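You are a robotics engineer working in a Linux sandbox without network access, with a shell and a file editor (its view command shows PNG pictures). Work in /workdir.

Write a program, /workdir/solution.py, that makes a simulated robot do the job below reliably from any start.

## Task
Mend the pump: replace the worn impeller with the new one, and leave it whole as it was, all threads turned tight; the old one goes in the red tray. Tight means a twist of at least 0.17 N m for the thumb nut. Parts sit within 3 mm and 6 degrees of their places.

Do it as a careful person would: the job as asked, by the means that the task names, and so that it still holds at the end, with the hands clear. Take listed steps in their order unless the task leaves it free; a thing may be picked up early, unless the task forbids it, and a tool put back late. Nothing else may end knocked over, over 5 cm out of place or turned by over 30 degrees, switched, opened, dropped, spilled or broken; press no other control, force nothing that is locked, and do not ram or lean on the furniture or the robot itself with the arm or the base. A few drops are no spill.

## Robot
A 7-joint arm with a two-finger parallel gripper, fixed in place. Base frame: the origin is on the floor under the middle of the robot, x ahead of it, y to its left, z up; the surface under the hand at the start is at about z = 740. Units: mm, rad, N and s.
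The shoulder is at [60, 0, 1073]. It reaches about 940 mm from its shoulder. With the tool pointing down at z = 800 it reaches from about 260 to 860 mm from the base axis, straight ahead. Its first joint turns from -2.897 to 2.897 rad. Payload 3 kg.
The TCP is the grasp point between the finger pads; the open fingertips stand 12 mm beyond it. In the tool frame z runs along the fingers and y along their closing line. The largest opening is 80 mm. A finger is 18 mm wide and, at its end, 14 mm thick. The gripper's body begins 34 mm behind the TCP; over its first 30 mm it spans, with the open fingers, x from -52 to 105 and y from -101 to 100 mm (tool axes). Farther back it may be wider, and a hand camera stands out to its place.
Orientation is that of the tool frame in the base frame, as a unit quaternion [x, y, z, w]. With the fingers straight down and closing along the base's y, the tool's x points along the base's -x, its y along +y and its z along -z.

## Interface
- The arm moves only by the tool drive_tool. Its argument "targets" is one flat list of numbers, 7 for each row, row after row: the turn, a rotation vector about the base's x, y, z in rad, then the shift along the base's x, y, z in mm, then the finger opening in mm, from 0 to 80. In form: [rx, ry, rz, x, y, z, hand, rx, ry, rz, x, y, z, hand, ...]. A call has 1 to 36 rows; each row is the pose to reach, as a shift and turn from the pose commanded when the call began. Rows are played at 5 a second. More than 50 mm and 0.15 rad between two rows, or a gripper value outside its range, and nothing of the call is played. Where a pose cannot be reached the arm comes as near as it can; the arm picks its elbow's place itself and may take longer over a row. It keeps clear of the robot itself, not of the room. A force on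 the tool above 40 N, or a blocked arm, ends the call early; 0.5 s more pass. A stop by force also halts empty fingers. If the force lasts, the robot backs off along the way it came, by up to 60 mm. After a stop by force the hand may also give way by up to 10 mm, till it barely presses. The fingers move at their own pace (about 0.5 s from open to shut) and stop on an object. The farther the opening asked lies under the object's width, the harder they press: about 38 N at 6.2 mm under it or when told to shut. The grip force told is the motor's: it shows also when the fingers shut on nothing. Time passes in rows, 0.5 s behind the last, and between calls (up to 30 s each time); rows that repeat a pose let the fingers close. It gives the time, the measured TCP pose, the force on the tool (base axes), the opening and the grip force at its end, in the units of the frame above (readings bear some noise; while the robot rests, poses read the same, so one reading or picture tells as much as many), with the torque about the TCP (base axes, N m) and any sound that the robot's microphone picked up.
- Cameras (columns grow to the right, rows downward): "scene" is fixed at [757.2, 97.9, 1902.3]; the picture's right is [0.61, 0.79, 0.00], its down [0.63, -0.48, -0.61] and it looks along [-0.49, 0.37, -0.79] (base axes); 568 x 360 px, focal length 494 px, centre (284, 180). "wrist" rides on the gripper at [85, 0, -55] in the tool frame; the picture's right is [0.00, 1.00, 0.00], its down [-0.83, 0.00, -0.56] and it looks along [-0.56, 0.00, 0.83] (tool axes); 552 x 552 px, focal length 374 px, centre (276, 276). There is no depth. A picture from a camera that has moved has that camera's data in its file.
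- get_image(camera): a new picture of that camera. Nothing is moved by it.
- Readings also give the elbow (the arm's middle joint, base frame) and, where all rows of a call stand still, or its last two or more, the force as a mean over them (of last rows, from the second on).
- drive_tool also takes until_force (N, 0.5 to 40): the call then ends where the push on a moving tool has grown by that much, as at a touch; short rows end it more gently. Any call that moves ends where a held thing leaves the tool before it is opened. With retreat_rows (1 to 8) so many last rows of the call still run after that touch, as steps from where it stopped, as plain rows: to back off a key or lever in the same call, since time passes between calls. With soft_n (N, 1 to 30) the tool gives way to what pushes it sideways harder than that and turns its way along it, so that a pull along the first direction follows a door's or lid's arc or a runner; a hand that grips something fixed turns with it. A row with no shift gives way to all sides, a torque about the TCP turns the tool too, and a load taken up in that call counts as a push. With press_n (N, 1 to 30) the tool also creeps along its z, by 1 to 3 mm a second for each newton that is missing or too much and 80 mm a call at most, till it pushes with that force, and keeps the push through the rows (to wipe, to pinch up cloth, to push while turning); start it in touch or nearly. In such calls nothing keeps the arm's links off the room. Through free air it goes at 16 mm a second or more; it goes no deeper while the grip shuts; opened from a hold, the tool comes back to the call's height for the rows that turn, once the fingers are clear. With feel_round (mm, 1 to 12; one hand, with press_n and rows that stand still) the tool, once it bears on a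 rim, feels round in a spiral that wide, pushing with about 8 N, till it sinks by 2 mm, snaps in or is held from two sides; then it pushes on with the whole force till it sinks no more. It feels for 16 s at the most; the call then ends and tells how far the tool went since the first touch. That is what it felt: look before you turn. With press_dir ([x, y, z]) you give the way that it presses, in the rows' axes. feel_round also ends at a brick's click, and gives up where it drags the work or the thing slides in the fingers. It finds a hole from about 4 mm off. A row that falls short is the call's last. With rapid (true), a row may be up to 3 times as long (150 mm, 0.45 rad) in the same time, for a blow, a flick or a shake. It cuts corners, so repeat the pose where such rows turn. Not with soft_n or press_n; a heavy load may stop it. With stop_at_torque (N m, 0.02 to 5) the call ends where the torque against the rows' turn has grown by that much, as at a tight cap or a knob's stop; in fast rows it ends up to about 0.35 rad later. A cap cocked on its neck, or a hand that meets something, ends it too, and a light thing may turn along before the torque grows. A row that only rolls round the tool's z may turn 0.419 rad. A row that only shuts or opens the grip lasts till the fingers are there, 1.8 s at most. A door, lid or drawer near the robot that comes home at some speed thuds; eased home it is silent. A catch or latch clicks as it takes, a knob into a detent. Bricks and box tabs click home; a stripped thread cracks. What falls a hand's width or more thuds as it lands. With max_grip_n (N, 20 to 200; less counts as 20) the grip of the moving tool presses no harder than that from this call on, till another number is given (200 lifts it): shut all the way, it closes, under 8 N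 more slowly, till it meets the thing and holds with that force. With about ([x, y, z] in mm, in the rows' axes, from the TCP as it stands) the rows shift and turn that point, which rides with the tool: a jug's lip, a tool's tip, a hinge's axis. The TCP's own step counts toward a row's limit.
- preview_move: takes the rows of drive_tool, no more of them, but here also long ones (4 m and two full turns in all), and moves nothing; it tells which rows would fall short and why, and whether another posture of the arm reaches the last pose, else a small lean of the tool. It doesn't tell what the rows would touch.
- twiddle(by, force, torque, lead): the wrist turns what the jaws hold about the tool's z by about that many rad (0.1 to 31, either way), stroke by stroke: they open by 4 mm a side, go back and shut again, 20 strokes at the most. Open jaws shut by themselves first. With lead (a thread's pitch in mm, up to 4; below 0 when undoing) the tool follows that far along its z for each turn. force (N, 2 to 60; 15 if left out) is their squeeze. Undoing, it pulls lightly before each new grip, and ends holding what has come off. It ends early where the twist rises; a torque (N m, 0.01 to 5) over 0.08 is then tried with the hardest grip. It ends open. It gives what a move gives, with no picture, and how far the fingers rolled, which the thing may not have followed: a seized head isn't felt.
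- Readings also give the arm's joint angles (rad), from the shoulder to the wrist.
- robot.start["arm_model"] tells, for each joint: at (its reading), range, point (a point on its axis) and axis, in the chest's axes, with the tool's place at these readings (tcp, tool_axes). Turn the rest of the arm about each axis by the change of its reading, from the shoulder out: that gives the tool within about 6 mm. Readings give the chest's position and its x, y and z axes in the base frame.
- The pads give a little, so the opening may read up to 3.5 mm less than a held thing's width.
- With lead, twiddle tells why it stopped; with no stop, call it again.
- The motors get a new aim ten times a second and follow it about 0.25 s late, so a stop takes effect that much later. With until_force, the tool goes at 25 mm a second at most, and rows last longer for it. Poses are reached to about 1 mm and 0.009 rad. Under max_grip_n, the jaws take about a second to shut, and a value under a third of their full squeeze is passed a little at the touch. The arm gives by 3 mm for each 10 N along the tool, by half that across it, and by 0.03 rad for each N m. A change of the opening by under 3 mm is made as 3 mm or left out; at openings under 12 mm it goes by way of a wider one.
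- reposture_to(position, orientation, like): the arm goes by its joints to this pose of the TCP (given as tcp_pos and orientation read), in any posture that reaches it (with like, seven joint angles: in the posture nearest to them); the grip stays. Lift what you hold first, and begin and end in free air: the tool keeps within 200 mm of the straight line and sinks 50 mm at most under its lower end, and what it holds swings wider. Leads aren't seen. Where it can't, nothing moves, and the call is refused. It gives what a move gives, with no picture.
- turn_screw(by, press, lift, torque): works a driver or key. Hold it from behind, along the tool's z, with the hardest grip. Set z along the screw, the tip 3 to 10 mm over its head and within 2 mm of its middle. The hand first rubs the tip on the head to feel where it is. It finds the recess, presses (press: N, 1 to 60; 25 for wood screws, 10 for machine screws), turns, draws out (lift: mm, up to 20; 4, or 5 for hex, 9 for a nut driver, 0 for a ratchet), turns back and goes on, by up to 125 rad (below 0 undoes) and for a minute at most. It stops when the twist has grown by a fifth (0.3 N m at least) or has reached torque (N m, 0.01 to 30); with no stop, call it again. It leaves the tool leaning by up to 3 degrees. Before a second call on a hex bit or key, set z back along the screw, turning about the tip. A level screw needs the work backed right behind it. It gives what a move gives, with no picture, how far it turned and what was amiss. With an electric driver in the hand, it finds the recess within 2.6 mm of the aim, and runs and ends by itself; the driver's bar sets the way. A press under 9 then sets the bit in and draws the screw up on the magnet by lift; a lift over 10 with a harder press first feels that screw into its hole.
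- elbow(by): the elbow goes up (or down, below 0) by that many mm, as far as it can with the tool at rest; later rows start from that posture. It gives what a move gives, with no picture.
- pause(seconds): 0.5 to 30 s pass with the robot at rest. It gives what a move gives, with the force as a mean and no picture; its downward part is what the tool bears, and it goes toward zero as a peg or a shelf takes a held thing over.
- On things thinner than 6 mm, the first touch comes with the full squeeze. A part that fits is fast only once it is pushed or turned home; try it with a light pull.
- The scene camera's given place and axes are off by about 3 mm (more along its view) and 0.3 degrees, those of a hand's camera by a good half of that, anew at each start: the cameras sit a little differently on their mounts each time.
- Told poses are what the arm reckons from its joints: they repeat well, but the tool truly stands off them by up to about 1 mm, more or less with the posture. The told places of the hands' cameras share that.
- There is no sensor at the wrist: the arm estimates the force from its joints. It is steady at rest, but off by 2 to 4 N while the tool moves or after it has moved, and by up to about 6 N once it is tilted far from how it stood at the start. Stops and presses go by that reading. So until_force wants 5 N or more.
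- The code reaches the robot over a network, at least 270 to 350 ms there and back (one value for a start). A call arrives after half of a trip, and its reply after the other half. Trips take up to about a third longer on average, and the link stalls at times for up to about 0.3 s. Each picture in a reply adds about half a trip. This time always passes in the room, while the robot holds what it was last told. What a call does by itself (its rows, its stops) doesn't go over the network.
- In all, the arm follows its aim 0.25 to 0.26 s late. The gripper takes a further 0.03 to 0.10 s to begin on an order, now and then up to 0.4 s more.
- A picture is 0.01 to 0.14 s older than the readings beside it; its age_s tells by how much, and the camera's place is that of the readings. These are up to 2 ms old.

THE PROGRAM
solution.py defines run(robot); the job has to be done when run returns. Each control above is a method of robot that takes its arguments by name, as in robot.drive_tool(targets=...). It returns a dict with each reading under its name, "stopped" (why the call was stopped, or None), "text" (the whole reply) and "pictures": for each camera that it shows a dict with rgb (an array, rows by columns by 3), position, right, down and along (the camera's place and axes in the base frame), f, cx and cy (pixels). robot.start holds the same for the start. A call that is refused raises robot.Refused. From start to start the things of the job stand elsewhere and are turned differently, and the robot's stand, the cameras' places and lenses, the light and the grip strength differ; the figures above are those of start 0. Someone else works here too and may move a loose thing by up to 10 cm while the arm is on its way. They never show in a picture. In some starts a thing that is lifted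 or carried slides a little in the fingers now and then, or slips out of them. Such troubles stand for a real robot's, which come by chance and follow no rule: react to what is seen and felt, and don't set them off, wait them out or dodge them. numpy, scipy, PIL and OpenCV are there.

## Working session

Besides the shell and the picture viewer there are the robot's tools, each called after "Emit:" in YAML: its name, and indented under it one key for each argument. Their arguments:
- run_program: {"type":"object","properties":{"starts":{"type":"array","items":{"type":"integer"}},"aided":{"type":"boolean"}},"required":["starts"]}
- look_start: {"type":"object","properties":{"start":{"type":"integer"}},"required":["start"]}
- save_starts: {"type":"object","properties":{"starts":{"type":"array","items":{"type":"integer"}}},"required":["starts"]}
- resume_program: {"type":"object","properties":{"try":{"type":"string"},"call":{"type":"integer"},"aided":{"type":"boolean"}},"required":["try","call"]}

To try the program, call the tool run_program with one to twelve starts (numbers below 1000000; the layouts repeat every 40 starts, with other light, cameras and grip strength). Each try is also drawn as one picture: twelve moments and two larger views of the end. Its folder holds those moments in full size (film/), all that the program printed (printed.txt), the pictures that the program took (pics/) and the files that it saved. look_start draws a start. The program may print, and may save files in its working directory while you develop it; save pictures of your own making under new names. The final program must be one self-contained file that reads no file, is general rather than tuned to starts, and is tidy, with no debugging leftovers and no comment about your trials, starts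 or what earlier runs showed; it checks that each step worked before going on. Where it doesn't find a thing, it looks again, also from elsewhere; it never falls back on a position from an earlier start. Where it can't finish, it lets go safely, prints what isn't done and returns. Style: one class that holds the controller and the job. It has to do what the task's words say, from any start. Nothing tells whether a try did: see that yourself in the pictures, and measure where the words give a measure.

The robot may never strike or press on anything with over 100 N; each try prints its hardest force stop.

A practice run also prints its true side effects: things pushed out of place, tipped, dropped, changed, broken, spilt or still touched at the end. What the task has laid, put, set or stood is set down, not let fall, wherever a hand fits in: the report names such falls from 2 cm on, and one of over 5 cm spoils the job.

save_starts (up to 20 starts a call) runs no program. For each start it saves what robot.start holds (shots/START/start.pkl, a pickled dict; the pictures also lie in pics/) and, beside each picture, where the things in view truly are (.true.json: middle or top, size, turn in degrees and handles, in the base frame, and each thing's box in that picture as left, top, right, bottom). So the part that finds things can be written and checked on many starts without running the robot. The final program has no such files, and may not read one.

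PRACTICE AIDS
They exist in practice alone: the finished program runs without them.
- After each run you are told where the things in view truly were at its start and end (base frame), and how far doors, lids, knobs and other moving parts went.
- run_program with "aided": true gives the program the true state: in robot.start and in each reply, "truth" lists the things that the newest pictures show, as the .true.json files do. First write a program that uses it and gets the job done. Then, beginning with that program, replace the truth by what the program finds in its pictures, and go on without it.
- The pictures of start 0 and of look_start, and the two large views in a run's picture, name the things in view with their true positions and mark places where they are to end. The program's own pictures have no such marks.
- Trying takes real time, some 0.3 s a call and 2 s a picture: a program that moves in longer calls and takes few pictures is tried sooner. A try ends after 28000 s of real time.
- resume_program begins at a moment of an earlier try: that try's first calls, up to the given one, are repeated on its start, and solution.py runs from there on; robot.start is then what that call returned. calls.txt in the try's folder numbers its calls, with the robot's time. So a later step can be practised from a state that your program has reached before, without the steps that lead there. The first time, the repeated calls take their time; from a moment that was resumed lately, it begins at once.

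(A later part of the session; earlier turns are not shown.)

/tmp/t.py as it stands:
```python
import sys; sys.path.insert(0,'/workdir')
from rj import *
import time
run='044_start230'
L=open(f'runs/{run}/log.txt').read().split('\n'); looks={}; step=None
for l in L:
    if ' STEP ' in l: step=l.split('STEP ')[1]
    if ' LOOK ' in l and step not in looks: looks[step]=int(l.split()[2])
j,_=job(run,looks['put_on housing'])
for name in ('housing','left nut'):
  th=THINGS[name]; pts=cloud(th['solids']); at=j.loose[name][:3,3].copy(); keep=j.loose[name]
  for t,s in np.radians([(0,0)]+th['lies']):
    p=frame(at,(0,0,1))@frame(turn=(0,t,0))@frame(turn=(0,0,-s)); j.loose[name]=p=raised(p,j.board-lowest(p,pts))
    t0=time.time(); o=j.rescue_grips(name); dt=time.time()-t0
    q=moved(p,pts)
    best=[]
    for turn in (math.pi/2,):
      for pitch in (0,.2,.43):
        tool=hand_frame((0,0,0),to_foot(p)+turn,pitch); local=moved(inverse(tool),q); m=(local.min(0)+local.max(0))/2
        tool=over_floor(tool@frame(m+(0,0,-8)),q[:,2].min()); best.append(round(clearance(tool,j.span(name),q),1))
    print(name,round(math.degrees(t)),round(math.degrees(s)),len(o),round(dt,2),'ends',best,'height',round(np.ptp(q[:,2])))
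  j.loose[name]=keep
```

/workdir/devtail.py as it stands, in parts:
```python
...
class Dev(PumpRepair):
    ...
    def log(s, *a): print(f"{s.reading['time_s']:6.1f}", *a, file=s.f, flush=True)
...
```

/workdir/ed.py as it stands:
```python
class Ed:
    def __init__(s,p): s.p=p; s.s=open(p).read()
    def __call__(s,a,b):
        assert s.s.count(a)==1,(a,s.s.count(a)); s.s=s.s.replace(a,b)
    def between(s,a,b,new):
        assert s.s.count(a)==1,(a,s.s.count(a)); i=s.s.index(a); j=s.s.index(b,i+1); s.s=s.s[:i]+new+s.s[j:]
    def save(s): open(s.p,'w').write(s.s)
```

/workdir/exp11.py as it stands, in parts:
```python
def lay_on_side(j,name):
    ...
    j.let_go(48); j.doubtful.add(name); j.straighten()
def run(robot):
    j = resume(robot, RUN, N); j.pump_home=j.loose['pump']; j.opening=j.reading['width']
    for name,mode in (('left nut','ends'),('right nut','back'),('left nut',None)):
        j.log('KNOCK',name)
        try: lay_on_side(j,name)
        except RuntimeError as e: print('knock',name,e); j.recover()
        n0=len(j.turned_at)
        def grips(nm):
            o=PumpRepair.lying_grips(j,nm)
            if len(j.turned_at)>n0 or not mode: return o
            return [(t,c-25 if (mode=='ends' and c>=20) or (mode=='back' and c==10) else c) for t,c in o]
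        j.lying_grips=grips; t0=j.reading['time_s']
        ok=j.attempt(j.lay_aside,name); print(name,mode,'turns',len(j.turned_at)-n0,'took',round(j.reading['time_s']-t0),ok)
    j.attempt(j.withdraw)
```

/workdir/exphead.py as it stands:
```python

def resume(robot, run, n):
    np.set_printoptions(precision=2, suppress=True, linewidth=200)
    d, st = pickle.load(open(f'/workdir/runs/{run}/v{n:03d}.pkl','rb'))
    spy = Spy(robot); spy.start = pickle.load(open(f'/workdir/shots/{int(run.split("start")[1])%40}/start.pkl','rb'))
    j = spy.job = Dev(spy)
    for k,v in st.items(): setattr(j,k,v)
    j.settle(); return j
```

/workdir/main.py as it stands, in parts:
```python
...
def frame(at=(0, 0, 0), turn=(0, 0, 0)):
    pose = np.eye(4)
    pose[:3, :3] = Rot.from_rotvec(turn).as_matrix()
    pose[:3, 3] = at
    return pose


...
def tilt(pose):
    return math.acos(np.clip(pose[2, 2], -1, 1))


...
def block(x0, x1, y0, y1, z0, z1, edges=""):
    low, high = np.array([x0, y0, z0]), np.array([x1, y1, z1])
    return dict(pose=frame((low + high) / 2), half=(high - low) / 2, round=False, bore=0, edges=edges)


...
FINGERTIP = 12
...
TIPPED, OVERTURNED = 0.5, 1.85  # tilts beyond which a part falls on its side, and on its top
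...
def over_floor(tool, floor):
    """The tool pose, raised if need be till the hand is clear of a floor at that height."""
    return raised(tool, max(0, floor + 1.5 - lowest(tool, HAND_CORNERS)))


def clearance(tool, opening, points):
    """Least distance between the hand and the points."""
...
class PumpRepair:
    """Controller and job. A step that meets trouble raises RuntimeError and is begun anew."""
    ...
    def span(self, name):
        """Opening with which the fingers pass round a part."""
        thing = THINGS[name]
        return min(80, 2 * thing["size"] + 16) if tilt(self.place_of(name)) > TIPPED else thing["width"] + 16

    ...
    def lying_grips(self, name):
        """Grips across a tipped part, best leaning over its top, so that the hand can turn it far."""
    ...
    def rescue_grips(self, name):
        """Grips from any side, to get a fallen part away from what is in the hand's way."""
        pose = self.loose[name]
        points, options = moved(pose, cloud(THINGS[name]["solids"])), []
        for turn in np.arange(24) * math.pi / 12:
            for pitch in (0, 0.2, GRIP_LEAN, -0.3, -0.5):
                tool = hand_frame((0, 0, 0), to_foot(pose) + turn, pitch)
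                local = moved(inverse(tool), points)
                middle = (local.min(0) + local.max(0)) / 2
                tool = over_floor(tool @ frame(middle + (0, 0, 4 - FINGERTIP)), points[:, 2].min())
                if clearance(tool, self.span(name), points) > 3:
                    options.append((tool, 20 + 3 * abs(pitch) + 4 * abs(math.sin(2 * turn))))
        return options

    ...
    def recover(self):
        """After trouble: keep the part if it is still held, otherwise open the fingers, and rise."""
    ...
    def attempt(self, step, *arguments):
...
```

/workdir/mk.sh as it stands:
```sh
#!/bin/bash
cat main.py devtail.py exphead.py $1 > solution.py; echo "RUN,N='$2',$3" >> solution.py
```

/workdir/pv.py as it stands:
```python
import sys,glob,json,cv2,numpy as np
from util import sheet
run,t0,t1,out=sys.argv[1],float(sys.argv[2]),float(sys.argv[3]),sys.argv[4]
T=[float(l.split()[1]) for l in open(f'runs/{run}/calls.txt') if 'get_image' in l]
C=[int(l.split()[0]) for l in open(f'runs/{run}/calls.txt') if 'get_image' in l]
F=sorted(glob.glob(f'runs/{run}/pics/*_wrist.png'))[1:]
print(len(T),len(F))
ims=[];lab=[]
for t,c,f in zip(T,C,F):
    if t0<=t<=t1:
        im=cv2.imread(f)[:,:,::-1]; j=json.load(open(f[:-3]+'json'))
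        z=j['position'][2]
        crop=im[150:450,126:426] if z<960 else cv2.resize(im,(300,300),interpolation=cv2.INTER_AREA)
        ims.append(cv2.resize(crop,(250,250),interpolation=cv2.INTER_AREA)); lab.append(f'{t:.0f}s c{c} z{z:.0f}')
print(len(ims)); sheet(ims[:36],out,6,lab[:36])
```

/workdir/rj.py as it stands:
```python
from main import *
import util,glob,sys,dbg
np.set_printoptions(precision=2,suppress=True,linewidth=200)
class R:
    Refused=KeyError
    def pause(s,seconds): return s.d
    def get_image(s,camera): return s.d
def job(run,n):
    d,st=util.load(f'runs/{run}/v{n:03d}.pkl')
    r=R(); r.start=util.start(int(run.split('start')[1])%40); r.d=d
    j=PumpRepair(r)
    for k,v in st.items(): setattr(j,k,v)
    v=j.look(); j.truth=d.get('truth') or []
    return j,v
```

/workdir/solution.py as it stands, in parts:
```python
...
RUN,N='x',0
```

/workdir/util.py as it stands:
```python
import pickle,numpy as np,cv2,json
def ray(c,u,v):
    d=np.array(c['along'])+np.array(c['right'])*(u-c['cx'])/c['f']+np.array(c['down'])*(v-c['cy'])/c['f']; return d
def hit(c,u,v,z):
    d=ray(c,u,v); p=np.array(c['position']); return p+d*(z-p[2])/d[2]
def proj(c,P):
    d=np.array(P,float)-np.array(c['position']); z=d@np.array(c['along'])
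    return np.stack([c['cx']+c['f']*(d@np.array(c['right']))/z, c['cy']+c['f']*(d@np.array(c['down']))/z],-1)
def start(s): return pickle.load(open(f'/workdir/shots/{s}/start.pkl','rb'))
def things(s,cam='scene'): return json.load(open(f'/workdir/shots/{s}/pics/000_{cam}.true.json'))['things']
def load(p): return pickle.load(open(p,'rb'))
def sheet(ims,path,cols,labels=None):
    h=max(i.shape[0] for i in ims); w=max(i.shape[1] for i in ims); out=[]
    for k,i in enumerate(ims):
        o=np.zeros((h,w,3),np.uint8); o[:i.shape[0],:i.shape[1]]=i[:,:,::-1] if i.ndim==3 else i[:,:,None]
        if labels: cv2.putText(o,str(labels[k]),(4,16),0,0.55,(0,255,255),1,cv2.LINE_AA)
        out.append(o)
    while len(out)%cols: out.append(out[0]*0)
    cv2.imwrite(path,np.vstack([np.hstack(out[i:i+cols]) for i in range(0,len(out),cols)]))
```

```bash
cd /workdir && python - <<'E'
from ed import Ed
r=Ed('main.py')
r('''                middle = (local.min(0) + local.max(0)) / 2
                tool = over_floor(tool @ frame(middle + (0, 0, 4 - FINGERTIP)), points[:, 2].min())
''','''                x, y, z = (local.min(0) + local.max(0)) / 2
                depth = min(z + 4 - FINGERTIP, local[:, 2].min() + PALM - 4)
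                tool = over_floor(tool @ frame((x, y, depth)), points[:, 2].min())
''')
r("FINGERTIP = 12\n","FINGERTIP, PALM = 12, 34  # how far the fingers reach beyond the TCP, and how far behind it the body begins\n")
r("(105, 0, -34)])","(105, 0, -PALM)])")
r("block(-13, 13, -half - 30, half + 30, -34, -12), block(-52, 105, -101, 101, -200, -34)]","block(-13, 13, -half - 30, half + 30, -PALM, -12), block(-52, 105, -101, 101, -200, -PALM)]")
r.save()
E
awk 'length>120' main.py; python /tmp/t.py | cut -d' ' -f1-5;  OMP_NUM_THREADS=1 python ev14.py | tail -1; time OMP_NUM_THREADS=1 python ev13.py v
```

```text
housing 0 0 0 0.04
housing 90 70 0 0.04
housing 90 110 0 0.04
housing 132 70 0 0.04
housing 132 110 0 0.04
housing 138 -120 0 0.04
housing 144 -50 0 0.04
housing 180 0 0 0.04
left nut 0 0 120
left nut 90 0 120
left nut 180 0 120
Counter({'ok': 631, 'noway': 206, 'path': 3})
044_start230 [('left nut', 2), ('left nut', 1), ('new impeller', 2), ('new impeller', 2), ('housing', 'noway0'), ('housing', 2)]
('housing', 'noway0') 1
('housing', 1) 28
('housing', 2) 41
('left nut', 1) 17
('left nut', 2) 51
('left nut', 3) 2
('new impeller', 1) 14
('new impeller', 2) 44
('new impeller', 3) 12
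real	3m12.546s
user	5m37.162s
sys	0m0.838s
```

```bash
cd /workdir && python - <<'E'
from ed import Ed
r=Ed('main.py')
r('''                if clearance(tool, self.span(name), points) > 3:
''','''                if np.ptp(local[:, 1]) < self.span(name) - 8:
''')
r.save()
E
python /tmp/t.py | cut -d' ' -f1-5;  OMP_NUM_THREADS=1 python ev14.py | tail -1; time OMP_NUM_THREADS=1 python ev13.py v; sed -n 900,940p main.py
```

```text
housing 0 0 0 0.03
housing 90 70 30 0.03
housing 90 110 30 0.02
housing 132 70 10 0.02
housing 132 110 0 0.01
housing 138 -120 10 0.01
housing 144 -50 0 0.01
housing 180 0 0 0.01
left nut 0 0 120
left nut 90 0 120
left nut 180 0 120
Counter({'ok': 649, 'noway': 188, 'path': 3})
('housing', 1) 28
('housing', 2) 42
('left nut', 1) 17
('left nut', 2) 51
('left nut', 3) 2
('new impeller', 1) 14
('new impeller', 2) 44
('new impeller', 3) 12
        if name in self.loose and name != "housing":
            liked = self.bearing(at)
        options = [(hand_frame(at, liked + turn, pitch), abs(turn) + 8 * abs(pitch))
                   for turn in np.arange(-20, 21) * math.pi / 20 for pitch in (0, 0.1, 0.2, 0.3, 0.42, -0.25)]
        return [(tool, cost + 30 * max(0, abs(tool[:3, 1] @ pose[:3, 2]) - 0.03)) for tool, cost in options]

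    def lying_grips(self, name):
        """Grips across a tipped part, best leaning over its top, so that the hand can turn it far."""
        pose = self.loose[name]
        at = moved(pose, np.array([0, 0, THINGS[name]["waist"]]))
        options = [(hand_frame(at, to_foot(pose) + math.pi), 10)]
        for yaw in np.arange(20) * math.pi / 10 if pose[2, 2] < -0.97 else [to_foot(pose)]:
            roll = self.split(hand_frame(at, yaw))[6] - self.bearing(at)
            options += [(hand_frame(at, yaw, pitch), 5 - 10 * pitch + 0.1 * abs(roll - LEANING_ROLL))
                        for pitch in (0, 0.15, 0.3, GRIP_LEAN) if roll > ROLL_RANGE[0] + 2 * pitch]
        floor = lowest(pose, cloud(THINGS[name]["solids"]))
        return [(over_floor(tool @ frame((0, 0, 4 - FINGERTIP)), floor), cost) for tool, cost in options]

    def rescue_grips(self, name):
        """Grips from any side, to get a fallen part away from what is in the hand's way."""
        pose = self.loose[name]
        points, options = moved(pose, cloud(THINGS[name]["solids"])), []
        for turn in np.arange(24) * math.pi / 12:
            for pitch in (0, 0.2, GRIP_LEAN, -0.3, -0.5):
                tool = hand_frame((0, 0, 0), to_foot(pose) + turn, pitch)
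                local = moved(inverse(tool), points)
                x, y, z = (local.min(0) + local.max(0)) / 2
                depth = min(z + 4 - FINGERTIP, local[:, 2].min() + PALM - 4)
                tool = over_floor(tool @ frame((x, y, depth)), points[:, 2].min())
                if np.ptp(local[:, 1]) < self.span(name) - 8:
                    options.append((tool, 20 + 3 * abs(pitch) + 4 * abs(math.sin(2 * turn))))
        return options

    def hand_for(self, name):
        """Tool pose for gripping a part."""
        options = self.lying_grips(name) if tilt(self.place_of(name)) > TIPPED else self.upright_grips(name)
        if name in self.loose:
            options += self.rescue_grips(name)
        return self.best_hand(options, self.span(name), name)

    def comes_free(self):
real	3m29.158s
user	5m38.472s
sys	0m0.880s
```

```bash
cd /workdir && python - <<'E'
s=open('exp11.py').read()
head=s[:s.index('def run(robot)')]
open('exp13.py','w').write(head+'''def run(robot):
    j = resume(robot, RUN, N); j.pump_home=j.loose['pump']; j.opening=j.reading['width']
    for name,skew,pitch in (('left nut',45,0.43),('right nut',15,-0.5),('new impeller',45,-0.3)):
        j.log('KNOCK',name)
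        try: lay_on_side(j,name)
        except RuntimeError as e: print('knock',name,e); j.recover()
        n0=len(j.turned_at)
        def lying(nm): return PumpRepair.lying_grips(j,nm) if len(j.turned_at)>n0 else []
        def rescue(nm):
            o=PumpRepair.rescue_grips(j,nm)
            if len(j.turned_at)>n0 or tilt(j.loose[nm])<TIPPED: return o
            want=20+3*abs(pitch)+4*abs(math.sin(2*math.radians(skew)))
            return [(t,c) for t,c in o if abs(c-want)<0.01]
        j.lying_grips=lying; j.rescue_grips=rescue; t0=j.reading['time_s']
        ok=j.attempt(j.lay_aside,name); print(name,skew,pitch,'turns',len(j.turned_at)-n0,'took',round(j.reading['time_s']-t0),ok)
    j.attempt(j.withdraw)
''')
E
./mk.sh exp13.py 044_start228 24
```

```text
(no output)
```

Emit:
resume_program:
  try: "044_start228"
  call: 130
  aided: true

```text
start 228: the program ran to its end; ended at 1005 s after 351 calls; force stops 0; side effects: none; picture: runs/063_start228/film.png
truly, at the start (base frame, mm): pump motor middle [637.0, 12.0, 806.0], turned -108.0 degrees; pump seal middle [637.0, 12.0, 808.0], turned -108.0 degrees; new impeller middle [568.0, -175.0, 761.0], turned -119.0 degrees; pump housing middle [625.0, 16.0, 839.0], turned -108.0 degrees; thumb nut middle [651.0, 58.0, 856.0], turned -108.0 degrees; thumb nut middle [622.0, -34.0, 856.0], turned -108.0 degrees; red tray top [629.0, -286.0, 753.0], turned 179.0 degrees; tray middle [629.0, -286.0, 760.0], turned -91.0 degrees; drain pump board middle [692.0, -17.0, 744.0], turned -91.0 degrees
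truly, at the end (base frame, mm): pump motor middle [636.0, 13.0, 806.0], turned -107.0 degrees; pump seal middle [636.0, 13.0, 808.0], turned -107.0 degrees; new impeller middle [754.0, -113.0, 762.0], turned 102.0 degrees; pump housing middle [627.0, 225.0, 777.0], turned -71.0 degrees; thumb nut middle [672.0, -159.0, 756.0], turned 2.0 degrees; thumb nut middle [745.0, 146.0, 756.0], turned 175.0 degrees; worn impeller middle [636.0, 13.0, 829.0], turned -107.0 degrees; red tray top [629.0, -286.0, 753.0], turned 179.0 degrees; drain pump board middle [692.0, -17.0, 744.0], turned -91.0 degrees
left nut 45 0.43 turns 2 took 182 True
right nut 15 -0.5 turns 3 took 220 True
new impeller 45 -0.3 turns 2 took 170 True
```

```bash
cd /workdir && cp main.py solution.py && cp main.py main_064.py && python -c "import solution; print('ok')" && awk 'length>120' solution.py; grep -n "open(\|pickle\|truth\|np.load\|environ" solution.py
```

```text
ok
```

Emit:
run_program:
  starts: [1113,1120,1121,1123,1126,1129,1133,1137,1140,1142,1145,1150]

```text
start 1113: the program ran to its end; ended at 789 s after 356 calls; force stops 0; side effects: none; picture: runs/064_start1113/film.png
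truly, at the start (base frame, mm): pump motor middle [479.0, -497.0, 806.0], turned -96.0 degrees; pump seal middle [479.0, -497.0, 808.0], turned -96.0 degrees; new impeller middle [183.0, -654.0, 761.0], turned 0.0 degrees; pump housing middle [467.0, -496.0, 839.0], turned -96.0 degrees; thumb nut middle [484.0, -449.0, 856.0], turned -96.0 degrees; thumb nut middle [474.0, -545.0, 856.0], turned -96.0 degrees; red tray top [274.0, -577.0, 753.0], turned 150.0 degrees; drain pump board middle [405.0, -607.0, 744.0], turned -135.0 degrees; tray middle [274.0, -577.0, 760.0], turned -120.0 degrees
truly, at the end (base frame, mm): pump motor middle [479.0, -497.0, 806.0], turned -96.0 degrees; pump seal middle [479.0, -497.0, 808.0], turned -96.0 degrees; pump housing middle [467.0, -495.0, 839.0], turned -97.0 degrees; thumb nut middle [484.0, -449.0, 856.0], turned 130.0 degrees; thumb nut middle [473.0, -545.0, 856.0], turned 8.0 degrees; worn impeller middle [275.0, -580.0, 765.0], turned -108.0 degrees; red tray top [274.0, -577.0, 753.0], turned 150.0 degrees; tray middle [274.0, -577.0, 760.0], turned -120.0 degrees; drain pump board middle [405.0, -607.0, 744.0], turned -135.0 degrees
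The pump is mended.

start 1120: the program ran to its end; ended at 809 s after 370 calls; force stops 0; side effects: none; picture: runs/064_start1120/film.png
truly, at the start (base frame, mm): pump motor middle [71.0, 683.0, 806.0], turned 26.0 degrees; pump seal middle [71.0, 683.0, 808.0], turned 26.0 degrees; new impeller middle [268.0, 648.0, 761.0], turned -20.0 degrees; pump housing middle [76.0, 672.0, 839.0], turned 26.0 degrees; thumb nut middle [28.0, 662.0, 856.0], turned 26.0 degrees; thumb nut middle [114.0, 704.0, 856.0], turned 26.0 degrees; red tray top [431.0, 646.0, 753.0], turned -90.0 degrees
truly, at the end (base frame, mm): pump motor middle [68.0, 684.0, 806.0], turned 23.0 degrees; pump seal middle [68.0, 684.0, 808.0], turned 23.0 degrees; pump housing middle [73.0, 673.0, 839.0], turned 23.0 degrees; thumb nut middle [24.0, 665.0, 856.0], turned -33.0 degrees; thumb nut middle [113.0, 703.0, 856.0], turned 39.0 degrees; worn impeller middle [433.0, 647.0, 765.0], turned 18.0 degrees; red tray top [431.0, 646.0, 753.0], turned -90.0 degrees; drain pump board middle [162.0, 708.0, 744.0], turned 0.0 degrees
The pump is mended.

start 1121: the program ran to its end; ended at 872 s after 398 calls; force stops 0; side effects: none; picture: runs/064_start1121/film.png
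truly, at the start (base frame, mm): pump motor middle [47.0, 615.0, 806.0], turned -20.0 degrees; pump seal middle [47.0, 615.0, 808.0], turned -20.0 degrees; new impeller middle [314.0, 609.0, 761.0], turned 55.0 degrees; pump housing middle [43.0, 604.0, 839.0], turned -20.0 degrees; thumb nut middle [2.0, 632.0, 856.0], turned -20.0 degrees; thumb nut middle [92.0, 599.0, 856.0], turned -20.0 degrees; red tray top [412.0, 626.0, 753.0], turned -91.0 degrees
truly, at the end (base frame, mm): pump motor middle [53.0, 614.0, 806.0], turned -25.0 degrees; pump seal middle [53.0, 614.0, 808.0], turned -25.0 degrees; pump housing middle [47.0, 603.0, 839.0], turned -25.0 degrees; thumb nut middle [9.0, 634.0, 856.0], turned 19.0 degrees; thumb nut middle [96.0, 593.0, 856.0], turned 81.0 degrees; worn impeller middle [414.0, 629.0, 765.0], turned 6.0 degrees; red tray top [412.0, 626.0, 753.0], turned -91.0 degrees; drain pump board middle [144.0, 691.0, 744.0], turned -1.0 degrees
276 s: stopped in row 22: the held thing left the tool; the commanded pose is now the measured one
The pump is mended.

start 1123: the program ran to its end; ended at 982 s after 473 calls; force stops 0; side effects: none; picture: runs/064_start1123/film.png
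truly, at the start (base frame, mm): pump motor middle [40.0, 791.0, 806.0], turned 13.0 degrees; pump seal middle [40.0, 791.0, 808.0], turned 13.0 degrees; new impeller middle [34.0, 660.0, 761.0], turned 123.0 degrees; pump housing middle [42.0, 779.0, 839.0], turned 13.0 degrees; thumb nut middle [-7.0, 781.0, 856.0], turned 13.0 degrees; thumb nut middle [86.0, 801.0, 856.0], turned 13.0 degrees; red tray top [325.0, 724.0, 753.0], turned -91.0 degrees
truly, at the end (base frame, mm): pump motor middle [41.0, 789.0, 806.0], turned 13.0 degrees; pump seal middle [40.0, 789.0, 808.0], turned 13.0 degrees; pump housing middle [43.0, 778.0, 839.0], turned 13.0 degrees; thumb nut middle [-6.0, 779.0, 856.0], turned -36.0 degrees; thumb nut middle [87.0, 800.0, 856.0], turned -151.0 degrees; worn impeller middle [325.0, 726.0, 765.0], turned 27.0 degrees; red tray top [325.0, 724.0, 753.0], turned -91.0 degrees; drain pump board middle [56.0, 788.0, 744.0], turned -1.0 degrees; tray middle [325.0, 724.0, 760.0], turned -1.0 degrees
569 s: stopped in row 5: the held thing left the tool; the commanded pose is now the measured one
696 s: the right nut isn't in the fingers
The pump is mended.

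start 1126: the program ran to its end; ended at 815 s after 370 calls; force stops 0; side effects: none; picture: runs/064_start1126/film.png
truly, at the start (base frame, mm): pump motor middle [504.0, -466.0, 806.0], turned -167.0 degrees; pump seal middle [504.0, -466.0, 808.0], turned -167.0 degrees; new impeller middle [231.0, -587.0, 761.0], turned -180.0 degrees; pump housing middle [501.0, -454.0, 839.0], turned -167.0 degrees; thumb nut middle [551.0, -456.0, 856.0], turned -167.0 degrees; thumb nut middle [457.0, -477.0, 856.0], turned -167.0 degrees; red tray top [255.0, -713.0, 753.0], turned 98.0 degrees; tray middle [255.0, -713.0, 760.0], turned -172.0 degrees; drain pump board middle [460.0, -559.0, 744.0], turned -135.0 degrees
truly, at the end (base frame, mm): pump motor middle [505.0, -465.0, 806.0], turned -168.0 degrees; pump seal middle [505.0, -465.0, 808.0], turned -168.0 degrees; pump housing middle [502.0, -454.0, 839.0], turned -168.0 degrees; thumb nut middle [552.0, -455.0, 856.0], turned -70.0 degrees; thumb nut middle [458.0, -475.0, 856.0], turned -151.0 degrees; worn impeller middle [255.0, -714.0, 765.0], turned -116.0 degrees; red tray top [255.0, -713.0, 753.0], turned 98.0 degrees; drain pump board middle [460.0, -559.0, 744.0], turned -135.0 degrees
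The pump is mended.

start 1129: the program ran to its end; ended at 900 s after 415 calls; force stops 0; side effects: none; picture: runs/064_start1129/film.png
truly, at the start (base frame, mm): pump motor middle [525.0, -445.0, 806.0], turned -136.0 degrees; pump seal middle [525.0, -445.0, 808.0], turned -136.0 degrees; new impeller middle [400.0, -486.0, 761.0], turned 18.0 degrees; pump housing middle [516.0, -436.0, 839.0], turned -136.0 degrees; thumb nut middle [559.0, -411.0, 856.0], turned -136.0 degrees; thumb nut middle [490.0, -478.0, 856.0], turned -136.0 degrees; red tray top [226.0, -707.0, 753.0], turned 135.0 degrees; tray middle [226.0, -707.0, 760.0], turned -135.0 degrees
truly, at the end (base frame, mm): pump motor middle [525.0, -444.0, 806.0], turned -135.0 degrees; pump seal middle [525.0, -444.0, 808.0], turned -135.0 degrees; pump housing middle [517.0, -435.0, 839.0], turned -135.0 degrees; thumb nut middle [559.0, -410.0, 856.0], turned 62.0 degrees; thumb nut middle [491.0, -478.0, 856.0], turned -133.0 degrees; drain pump board middle [460.0, -559.0, 744.0], turned -135.0 degrees
310 s: stopped in row 7: the held thing left the tool; the commanded pose is now the measured one
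329 s: stopped in row 7: the held thing left the tool; the commanded pose is now the measured one
393 s: stopped in row 7: the held thing left the tool; the commanded pose is now the measured one
The pump is mended.

start 1133: the program ran to its end; ended at 893 s after 410 calls; force stops 0; side effects: none; picture: runs/064_start1133/film.png
truly, at the start (base frame, mm): pump motor middle [827.0, 1.0, 806.0], turned -135.0 degrees; pump seal middle [827.0, 1.0, 808.0], turned -135.0 degrees; new impeller middle [816.0, -167.0, 761.0], turned 110.0 degrees; pump housing middle [819.0, 10.0, 839.0], turned -135.0 degrees; thumb nut middle [861.0, 35.0, 856.0], turned -135.0 degrees; thumb nut middle [793.0, -33.0, 856.0], turned -135.0 degrees; red tray top [721.0, -252.0, 753.0], turned 85.0 degrees
truly, at the end (base frame, mm): pump motor middle [826.0, 2.0, 806.0], turned -135.0 degrees; pump seal middle [826.0, 2.0, 808.0], turned -135.0 degrees; pump housing middle [818.0, 11.0, 839.0], turned -135.0 degrees; thumb nut middle [860.0, 36.0, 856.0], turned -156.0 degrees; thumb nut middle [792.0, -32.0, 856.0], turned -178.0 degrees; worn impeller middle [723.0, -254.0, 765.0], turned -117.0 degrees; red tray top [721.0, -252.0, 753.0], turned 85.0 degrees; drain pump board middle [868.0, -87.0, 744.0], turned -90.0 degrees; tray middle [721.0, -252.0, 760.0], turned 175.0 degrees
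32 s: the pump isn't felt where it shows
The pump is mended.

start 1137: the program ran to its end; ended at 816 s after 366 calls; force stops 0; side effects: none; picture: runs/064_start1137/film.png
truly, at the start (base frame, mm): pump motor middle [395.0, 553.0, 806.0], turned -70.0 degrees; pump seal middle [395.0, 553.0, 808.0], turned -70.0 degrees; new impeller middle [544.0, 427.0, 761.0], turned 50.0 degrees; pump housing middle [383.0, 549.0, 839.0], turned -70.0 degrees; thumb nut middle [378.0, 598.0, 856.0], turned -70.0 degrees; thumb nut middle [411.0, 508.0, 856.0], turned -70.0 degrees; red tray top [677.0, 313.0, 753.0], turned -131.0 degrees; tray middle [677.0, 313.0, 760.0], turned -41.0 degrees; drain pump board middle [513.0, 536.0, 744.0], turned -41.0 degrees
truly, at the end (base frame, mm): pump motor middle [394.0, 551.0, 806.0], turned -72.0 degrees; pump seal middle [394.0, 551.0, 808.0], turned -72.0 degrees; pump housing middle [383.0, 547.0, 839.0], turned -72.0 degrees; thumb nut middle [380.0, 596.0, 856.0], turned -22.0 degrees; thumb nut middle [409.0, 505.0, 856.0], turned -52.0 degrees; worn impeller middle [679.0, 313.0, 765.0], turned -18.0 degrees; red tray top [677.0, 313.0, 753.0], turned -131.0 degrees; drain pump board middle [513.0, 536.0, 744.0], turned -41.0 degrees
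The pump is mended.

start 1140: the program ran to its end; ended at 854 s after 371 calls; force stops 0; side effects: none; picture: runs/064_start1140/film.png
truly, at the start (base frame, mm): pump motor middle [41.0, 614.0, 806.0], turned -9.0 degrees; pump seal middle [41.0, 614.0, 808.0], turned -9.0 degrees; new impeller middle [186.0, 557.0, 761.0], turned -120.0 degrees; pump housing middle [39.0, 602.0, 839.0], turned -9.0 degrees; thumb nut middle [-6.0, 622.0, 856.0], turned -9.0 degrees; thumb nut middle [89.0, 607.0, 856.0], turned -9.0 degrees; red tray top [307.0, 609.0, 753.0], turned 171.0 degrees; tray middle [307.0, 609.0, 760.0], turned -99.0 degrees
truly, at the end (base frame, mm): pump motor middle [43.0, 614.0, 806.0], turned -10.0 degrees; pump seal middle [43.0, 614.0, 808.0], turned -10.0 degrees; pump housing middle [42.0, 602.0, 839.0], turned -10.0 degrees; thumb nut middle [-4.0, 623.0, 856.0], turned -131.0 degrees; thumb nut middle [91.0, 606.0, 856.0], turned 18.0 degrees; worn impeller middle [309.0, 611.0, 765.0], turned -26.0 degrees; red tray top [307.0, 609.0, 753.0], turned 171.0 degrees; drain pump board middle [60.0, 689.0, 744.0], turned -1.0 degrees; tray middle [307.0, 609.0, 760.0], turned -99.0 degrees
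The pump is mended.

start 1142: the program ran to its end; ended at 864 s after 399 calls; force stops 0; side effects: none; picture: runs/064_start1142/film.png
truly, at the start (base frame, mm): pump motor middle [162.0, 694.0, 806.0], turned 27.0 degrees; pump seal middle [162.0, 694.0, 808.0], turned 27.0 degrees; new impeller middle [330.0, 705.0, 761.0], turned 109.0 degrees; pump housing middle [167.0, 683.0, 839.0], turned 27.0 degrees; thumb nut middle [119.0, 672.0, 856.0], turned 27.0 degrees; thumb nut middle [205.0, 716.0, 856.0], turned 27.0 degrees; red tray top [461.0, 748.0, 753.0], turned -87.0 degrees
truly, at the end (base frame, mm): pump motor middle [162.0, 696.0, 806.0], turned 26.0 degrees; pump seal middle [162.0, 696.0, 808.0], turned 26.0 degrees; pump housing middle [167.0, 686.0, 839.0], turned 26.0 degrees; thumb nut middle [119.0, 675.0, 856.0], turned 48.0 degrees; thumb nut middle [205.0, 717.0, 856.0], turned 18.0 degrees; worn impeller middle [456.0, 737.0, 765.0], turned 48.0 degrees; red tray top [461.0, 748.0, 753.0], turned -87.0 degrees; drain pump board middle [189.0, 796.0, 744.0], turned 3.0 degrees
427 s: stopped in row 3: the held thing left the tool; the commanded pose is now the measured one
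487 s: stopped in row 4: the held thing left the tool; the commanded pose is now the measured one
The pump is mended.

start 1145: the program ran to its end; ended at 799 s after 370 calls; force stops 0; side effects: none; picture: runs/064_start1145/film.png
truly, at the start (base frame, mm): pump motor middle [667.0, 135.0, 806.0], turned -68.0 degrees; pump seal middle [667.0, 135.0, 808.0], turned -68.0 degrees; new impeller middle [625.0, -116.0, 761.0], turned 147.0 degrees; pump housing middle [656.0, 131.0, 839.0], turned -68.0 degrees; thumb nut middle [649.0, 180.0, 856.0], turned -68.0 degrees; thumb nut middle [685.0, 90.0, 856.0], turned -68.0 degrees; red tray top [655.0, -269.0, 753.0], turned -179.0 degrees
truly, at the end (base frame, mm): pump motor middle [666.0, 137.0, 806.0], turned -71.0 degrees; pump seal middle [666.0, 137.0, 808.0], turned -71.0 degrees; pump housing middle [654.0, 133.0, 839.0], turned -71.0 degrees; thumb nut middle [650.0, 182.0, 856.0], turned -140.0 degrees; thumb nut middle [681.0, 91.0, 856.0], turned -152.0 degrees; worn impeller middle [657.0, -271.0, 765.0], turned -72.0 degrees; red tray top [655.0, -269.0, 753.0], turned -179.0 degrees; drain pump board middle [712.0, 1.0, 744.0], turned -89.0 degrees
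The pump is mended.

start 1150: the program ran to its end; ended at 781 s after 363 calls; force stops 0; side effects: none; picture: runs/064_start1150/film.png
truly, at the start (base frame, mm): pump motor middle [89.0, 620.0, 806.0], turned 31.0 degrees; pump seal middle [89.0, 620.0, 808.0], turned 31.0 degrees; new impeller middle [335.0, 538.0, 761.0], turned -19.0 degrees; pump housing middle [95.0, 609.0, 839.0], turned 31.0 degrees; thumb nut middle [48.0, 595.0, 856.0], turned 31.0 degrees; thumb nut middle [130.0, 644.0, 856.0], turned 31.0 degrees; red tray top [448.0, 608.0, 753.0], turned -94.0 degrees
truly, at the end (base frame, mm): pump motor middle [88.0, 616.0, 806.0], turned 29.0 degrees; pump seal middle [88.0, 617.0, 808.0], turned 29.0 degrees; pump housing middle [93.0, 606.0, 839.0], turned 29.0 degrees; thumb nut middle [46.0, 593.0, 856.0], turned -48.0 degrees; thumb nut middle [130.0, 640.0, 856.0], turned 110.0 degrees; worn impeller middle [448.0, 609.0, 765.0], turned 19.0 degrees; red tray top [448.0, 608.0, 753.0], turned -94.0 degrees; drain pump board middle [183.0, 688.0, 744.0], turned -4.0 degrees
The pump is mended.
```

View /workdir/runs/064_start1129/film.png

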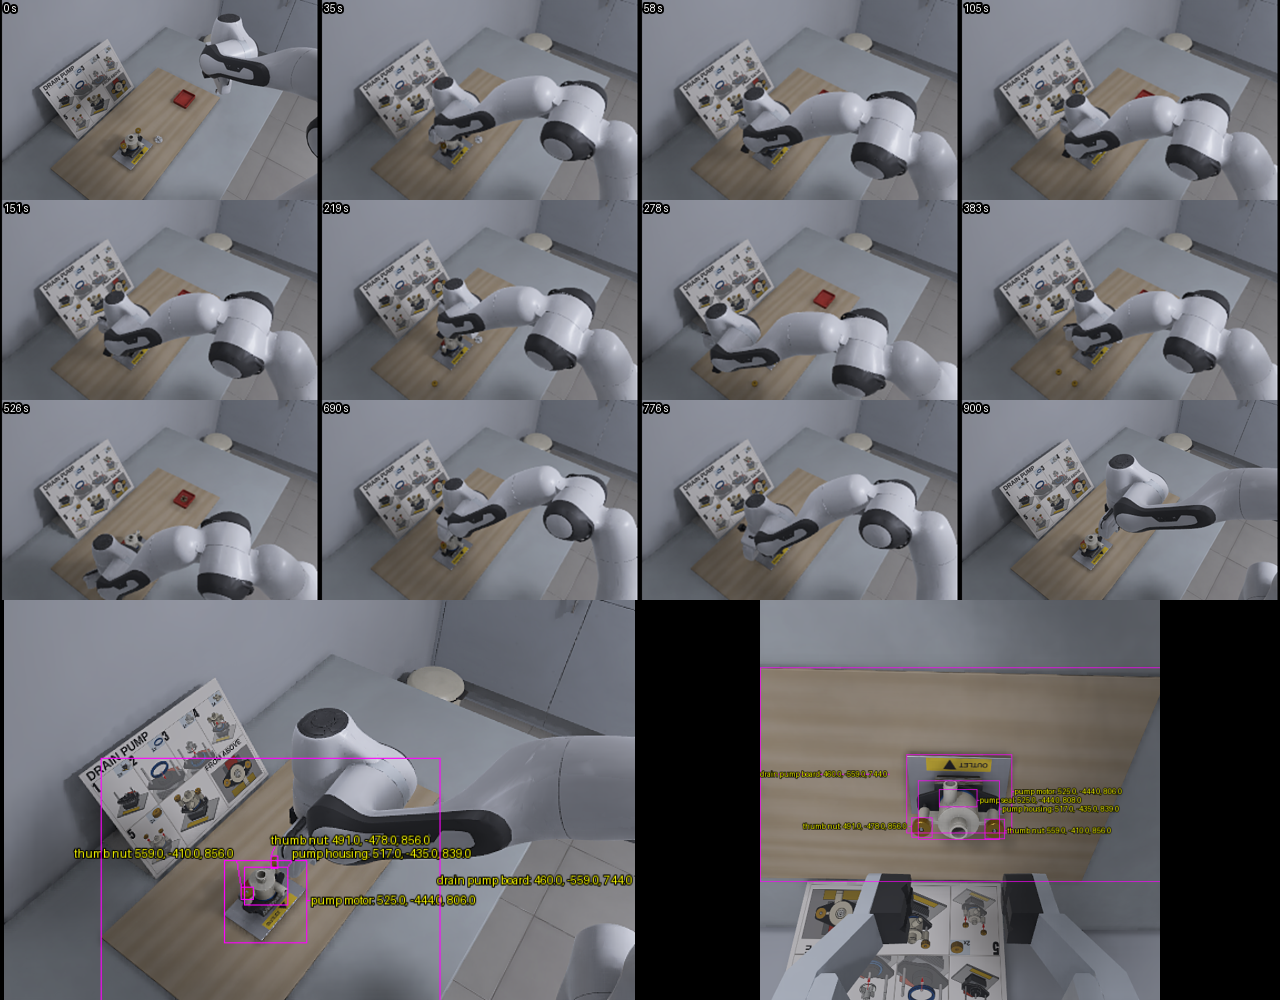

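```bash
cd /workdir && cmp solution.py runs/064_start1129/solution.py && cmp solution.py main.py && echo same; ls runs/064_start1129/film; sed -n 1,40p runs/064_start1133/calls.txt | tr '\n' ';'; python pv.py 064_start1133 0 70 /tmp/a.png
```

```text
same
00_0s.png
01_35s.png
02_58s.png
03_105s.png
04_151s.png
05_219s.png
06_278s.png
07_383s.png
08_526s.png
09_690s.png
10_776s.png
11_900s.png
1 2.0 s reposture_to;2 3.3 s pause;3 3.6 s get_image;4 8.9 s drive_tool;5 10.2 s pause;6 10.5 s get_image;7 14.0 s drive_tool;8 15.3 s pause;9 15.6 s get_image;10 19.0 s drive_tool;11 20.3 s pause;12 20.6 s get_image;13 24.2 s drive_tool;14 25.5 s pause;15 25.9 s get_image;16 28.4 s drive_tool;17 29.4 s drive_tool;18 31.8 s drive_tool;19 33.1 s pause;20 34.3 s drive_tool;21 35.4 s drive_tool;22 37.7 s drive_tool;23 39.0 s pause;24 39.3 s get_image;25 42.8 s drive_tool;26 44.1 s pause;27 44.4 s get_image;28 47.9 s drive_tool;29 49.2 s pause;30 49.5 s get_image;31 53.0 s drive_tool;32 54.3 s pause;33 54.6 s get_image;34 57.1 s drive_tool;35 58.2 s drive_tool;36 61.0 s drive_tool;37 62.0 s drive_tool;38 63.6 s drive_tool;39 65.8 s drive_tool;40 67.1 s pause;74 74
10
```

```bash
cd /workdir && python pv.py 064_start1129 300 480 /tmp/b.png
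```

```text
73 73
19
```

View /tmp/b.png

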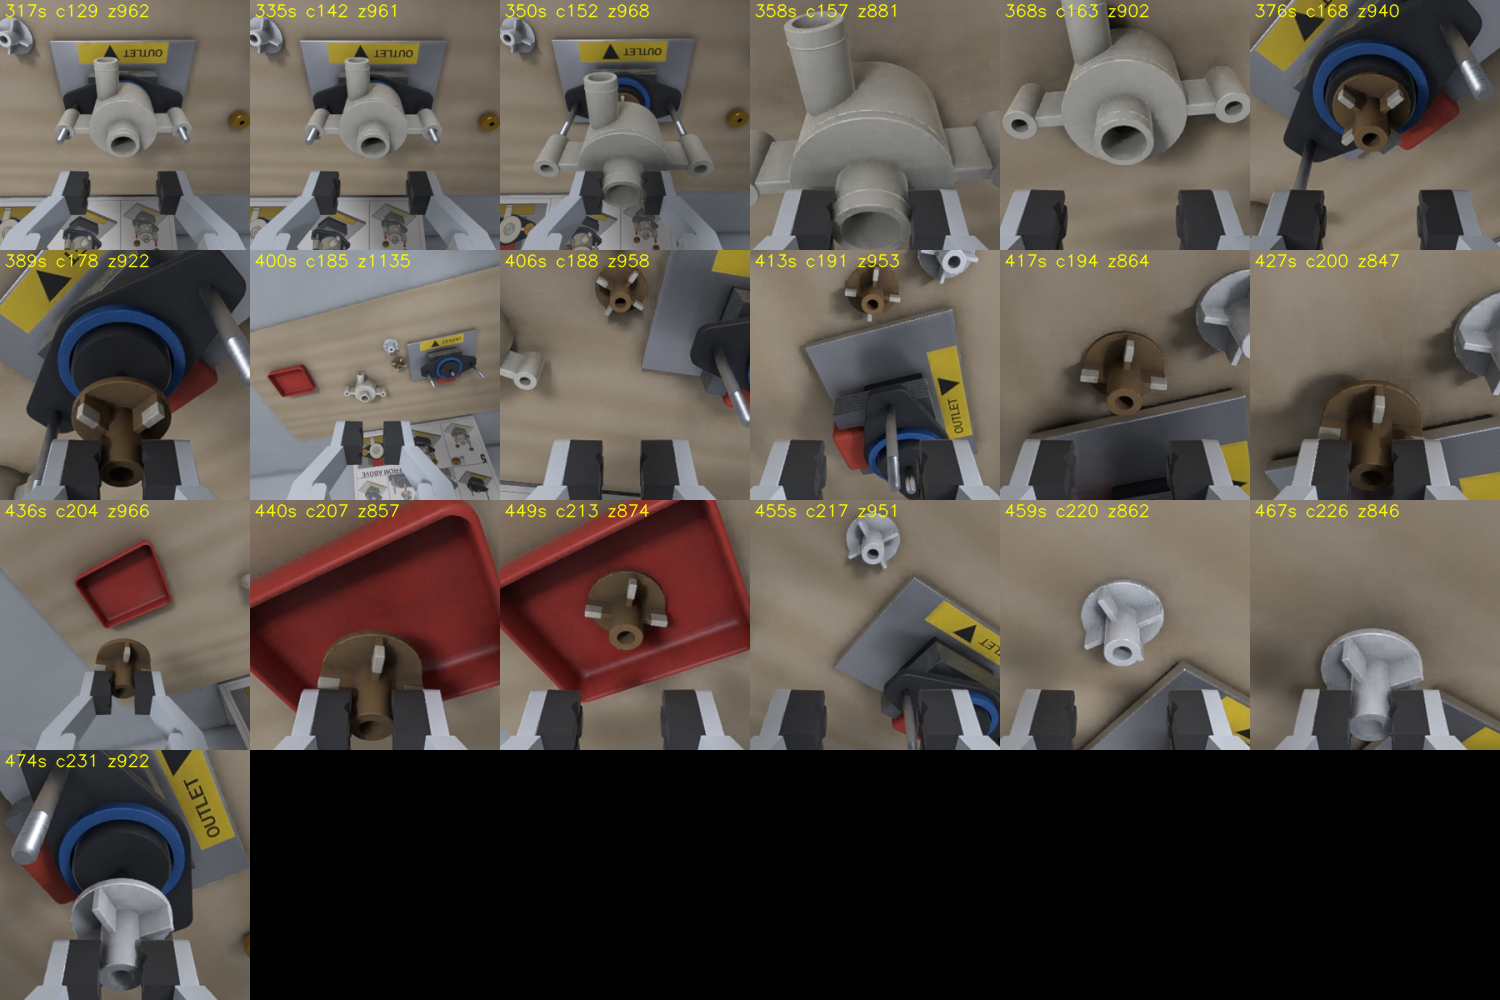

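View /tmp/a.png

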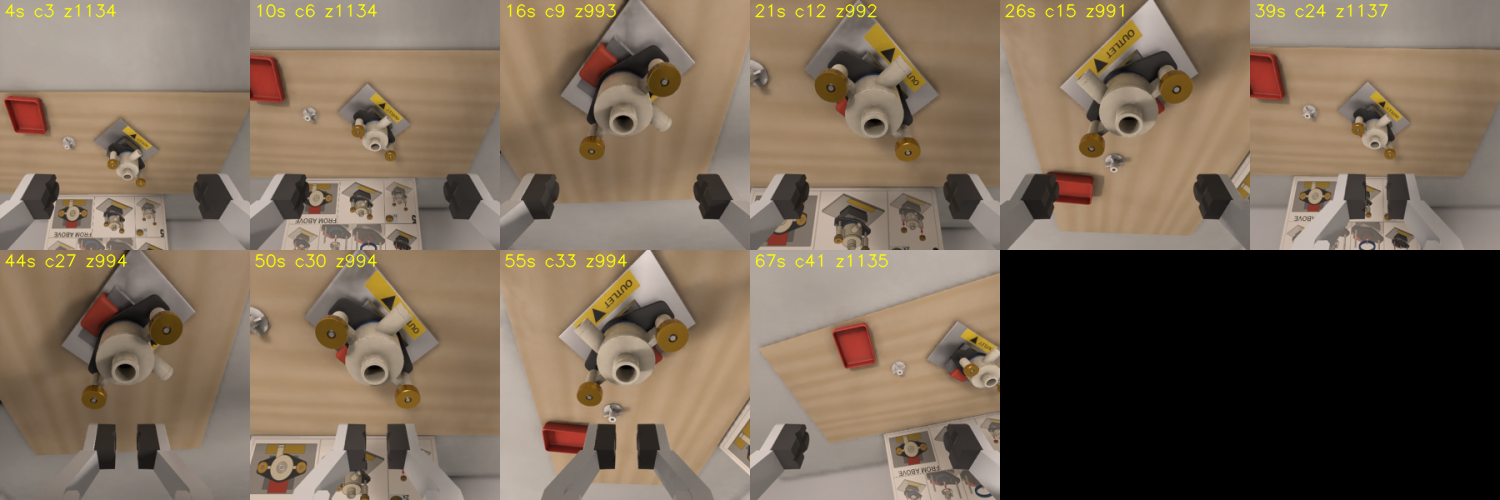

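```bash
cd /workdir && python - <<'E'
import glob,collections,os
C=collections.OrderedDict()
for d in sorted(glob.glob('runs/*')):
    k=os.path.basename(d)[:3]
    try: s=open(d+'/solution.py').read(); p=open(d+'/printed.txt').read()
    except OSError: continue
    dev='class Dev' in s or 'truth' in s or 'pickle' in s
    if not dev or int(k)<4: C.setdefault((k,len(s),dev),[]).append('mended' if 'is mended' in p else p.strip()[-50:])
for k,v in C.items(): print(k,len(v),collections.Counter(v))
E
grep -n "#" solution.py | cut -c1-130 | head -50
```

```text
('028', 52131, False) 1 Counter({'[1.0, 0.0, 0.0], [0.0, 1.0, 0.0], [0.0, 0.0, 1.0]]': 1})
('045', 63322, False) 12 Counter({'mended': 12})
('046', 561, False) 1 Counter({'[1.604, 0.737, -0.213, 1.508, 0.187, 0.916, 1.401]': 1})
('047', 303, False) 1 Counter({' 876.4] F [-0.1, 2.2, -1.0] T [-0.3, -0.06, -0.04]': 1})
('048', 303, False) 1 Counter({'0, 875.6] F [0.4, 0.8, -1.2] T [0.05, 0.01, -0.14]': 1})
('049', 64324, False) 1 Counter({' \n[156.9, 705.4, 868.8] F [-1.7, 0.9, -0.2] w 23.8': 1})
('050', 64324, False) 1 Counter({'1 \n[156.5, 704.8, 869.2] F [0.8, 2.0, -1.2] w 24.1': 1})
('051', 64324, False) 1 Counter({' \n[156.3, 704.3, 867.4] F [-7.5, 0.9, -0.6] w 23.5': 1})
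('052', 64324, False) 1 Counter({'.8 \n[156.0, 700.9, 869.7] F [0.2, 1.7, 0.9] w 23.8': 1})
('053', 63660, False) 12 Counter({'mended': 11, 'omething over the pump\nNot done: put the pump back': 1})
('056', 63698, False) 12 Counter({'mended': 11, 'the right nut; tighten the nuts; put the pump back': 1})
('061', 65819, False) 12 Counter({'mended': 11, 'the right nut; tighten the nuts; put the pump back': 1})
('064', 66741, False) 12 Counter({'mended': 12})
13:# ------------------------------------------------------------------------------------------ geometry
73:# -------------------------------------------------------------------------------------------- shapes
95:         block(-50, 50, -53, -31, PLATE_TOP, PLATE_TOP + 0.1, "top"),  # outlet label
98:         tube(28, 56, 62, bore=23, edges="top bottom"),  # seal
109:# grip: height of the TCP over the part's foot; width: what the fingers hold there; size: its radius;
110:# seat: its pose on the pump; free: how far over the seat it is clear of studs and shaft;
111:# turns: the turn after which it looks the same; twin: a pose in which only the tell looks different;
112:# blueness: bounds of its colour, counted from that of the board;
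113:# lies: how it may rest when tipped over (degrees of tilt, and which side is down); waist: where to grip it then.
131:TIGHT = 0.25  # N m, with a margin over the 0.17 asked for
134:FINGERTIP, PALM = 12, 34  # how far the fingers reach beyond the TCP, and how far behind it the body begins
137:ROLL_RANGE = (-1.85, 3.4)  # hand yaw, counted from the bearing, that the last joint allows
138:LEANING_ROLL, FULL_LEAN = 1.7, 1.05  # the yaw at which the wrist can lean the hand farthest, and how far
139:GRIP_LEAN = 0.43  # how far the hand can lean forward with its fingertips at the board
140:FOREARM_SWEEP = (-0.12, 0.6)  # bearings, counted from the leaning hand's, at which the forearm hangs low
141:TIPPED, OVERTURNED = 0.5, 1.85  # tilts beyond which a part falls on its side, and on its top
143:MAST, NEAR_MAST = np.array([-165.0, 170.0]), 1.9  # its place, and the bearing from which the elbow comes near it
148:# How far a fit may stray from its guess: shifts along and turns about x, y and z.
232:# ------------------------------------------------------------------------------------------ pictures
433:# --------------------------------------------------------------------------------------------- robot
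446:        self.wood = None  # hue of the board
447:        self.room = None  # points of the board, and how far each is from anything but bare wood
448:        self.loose = {}  # poses of the things that stand by themselves
450:        self.held, self.grasp = None, None  # the part in the fingers and its pose in the tool frame
451:        self.held_width = 0.0  # the opening when the fingers closed on it
452:        self.handled = set()  # parts that the hand has been at, and so may have tipped over
453:        self.doubtful = set()  # parts that have to be looked for anew
454:        self.turned_at = []  # places where tipped parts were put down; others are tried next
455:        self.pump_home = None  # the pump's pose before the hand was at it
457:    # ---- the arm
593:    # ---- seeing
795:    # ---- surveying
889:    # ---- handling parts
1117:    # ---- the thumb nuts
1191:    # ---- the job
```

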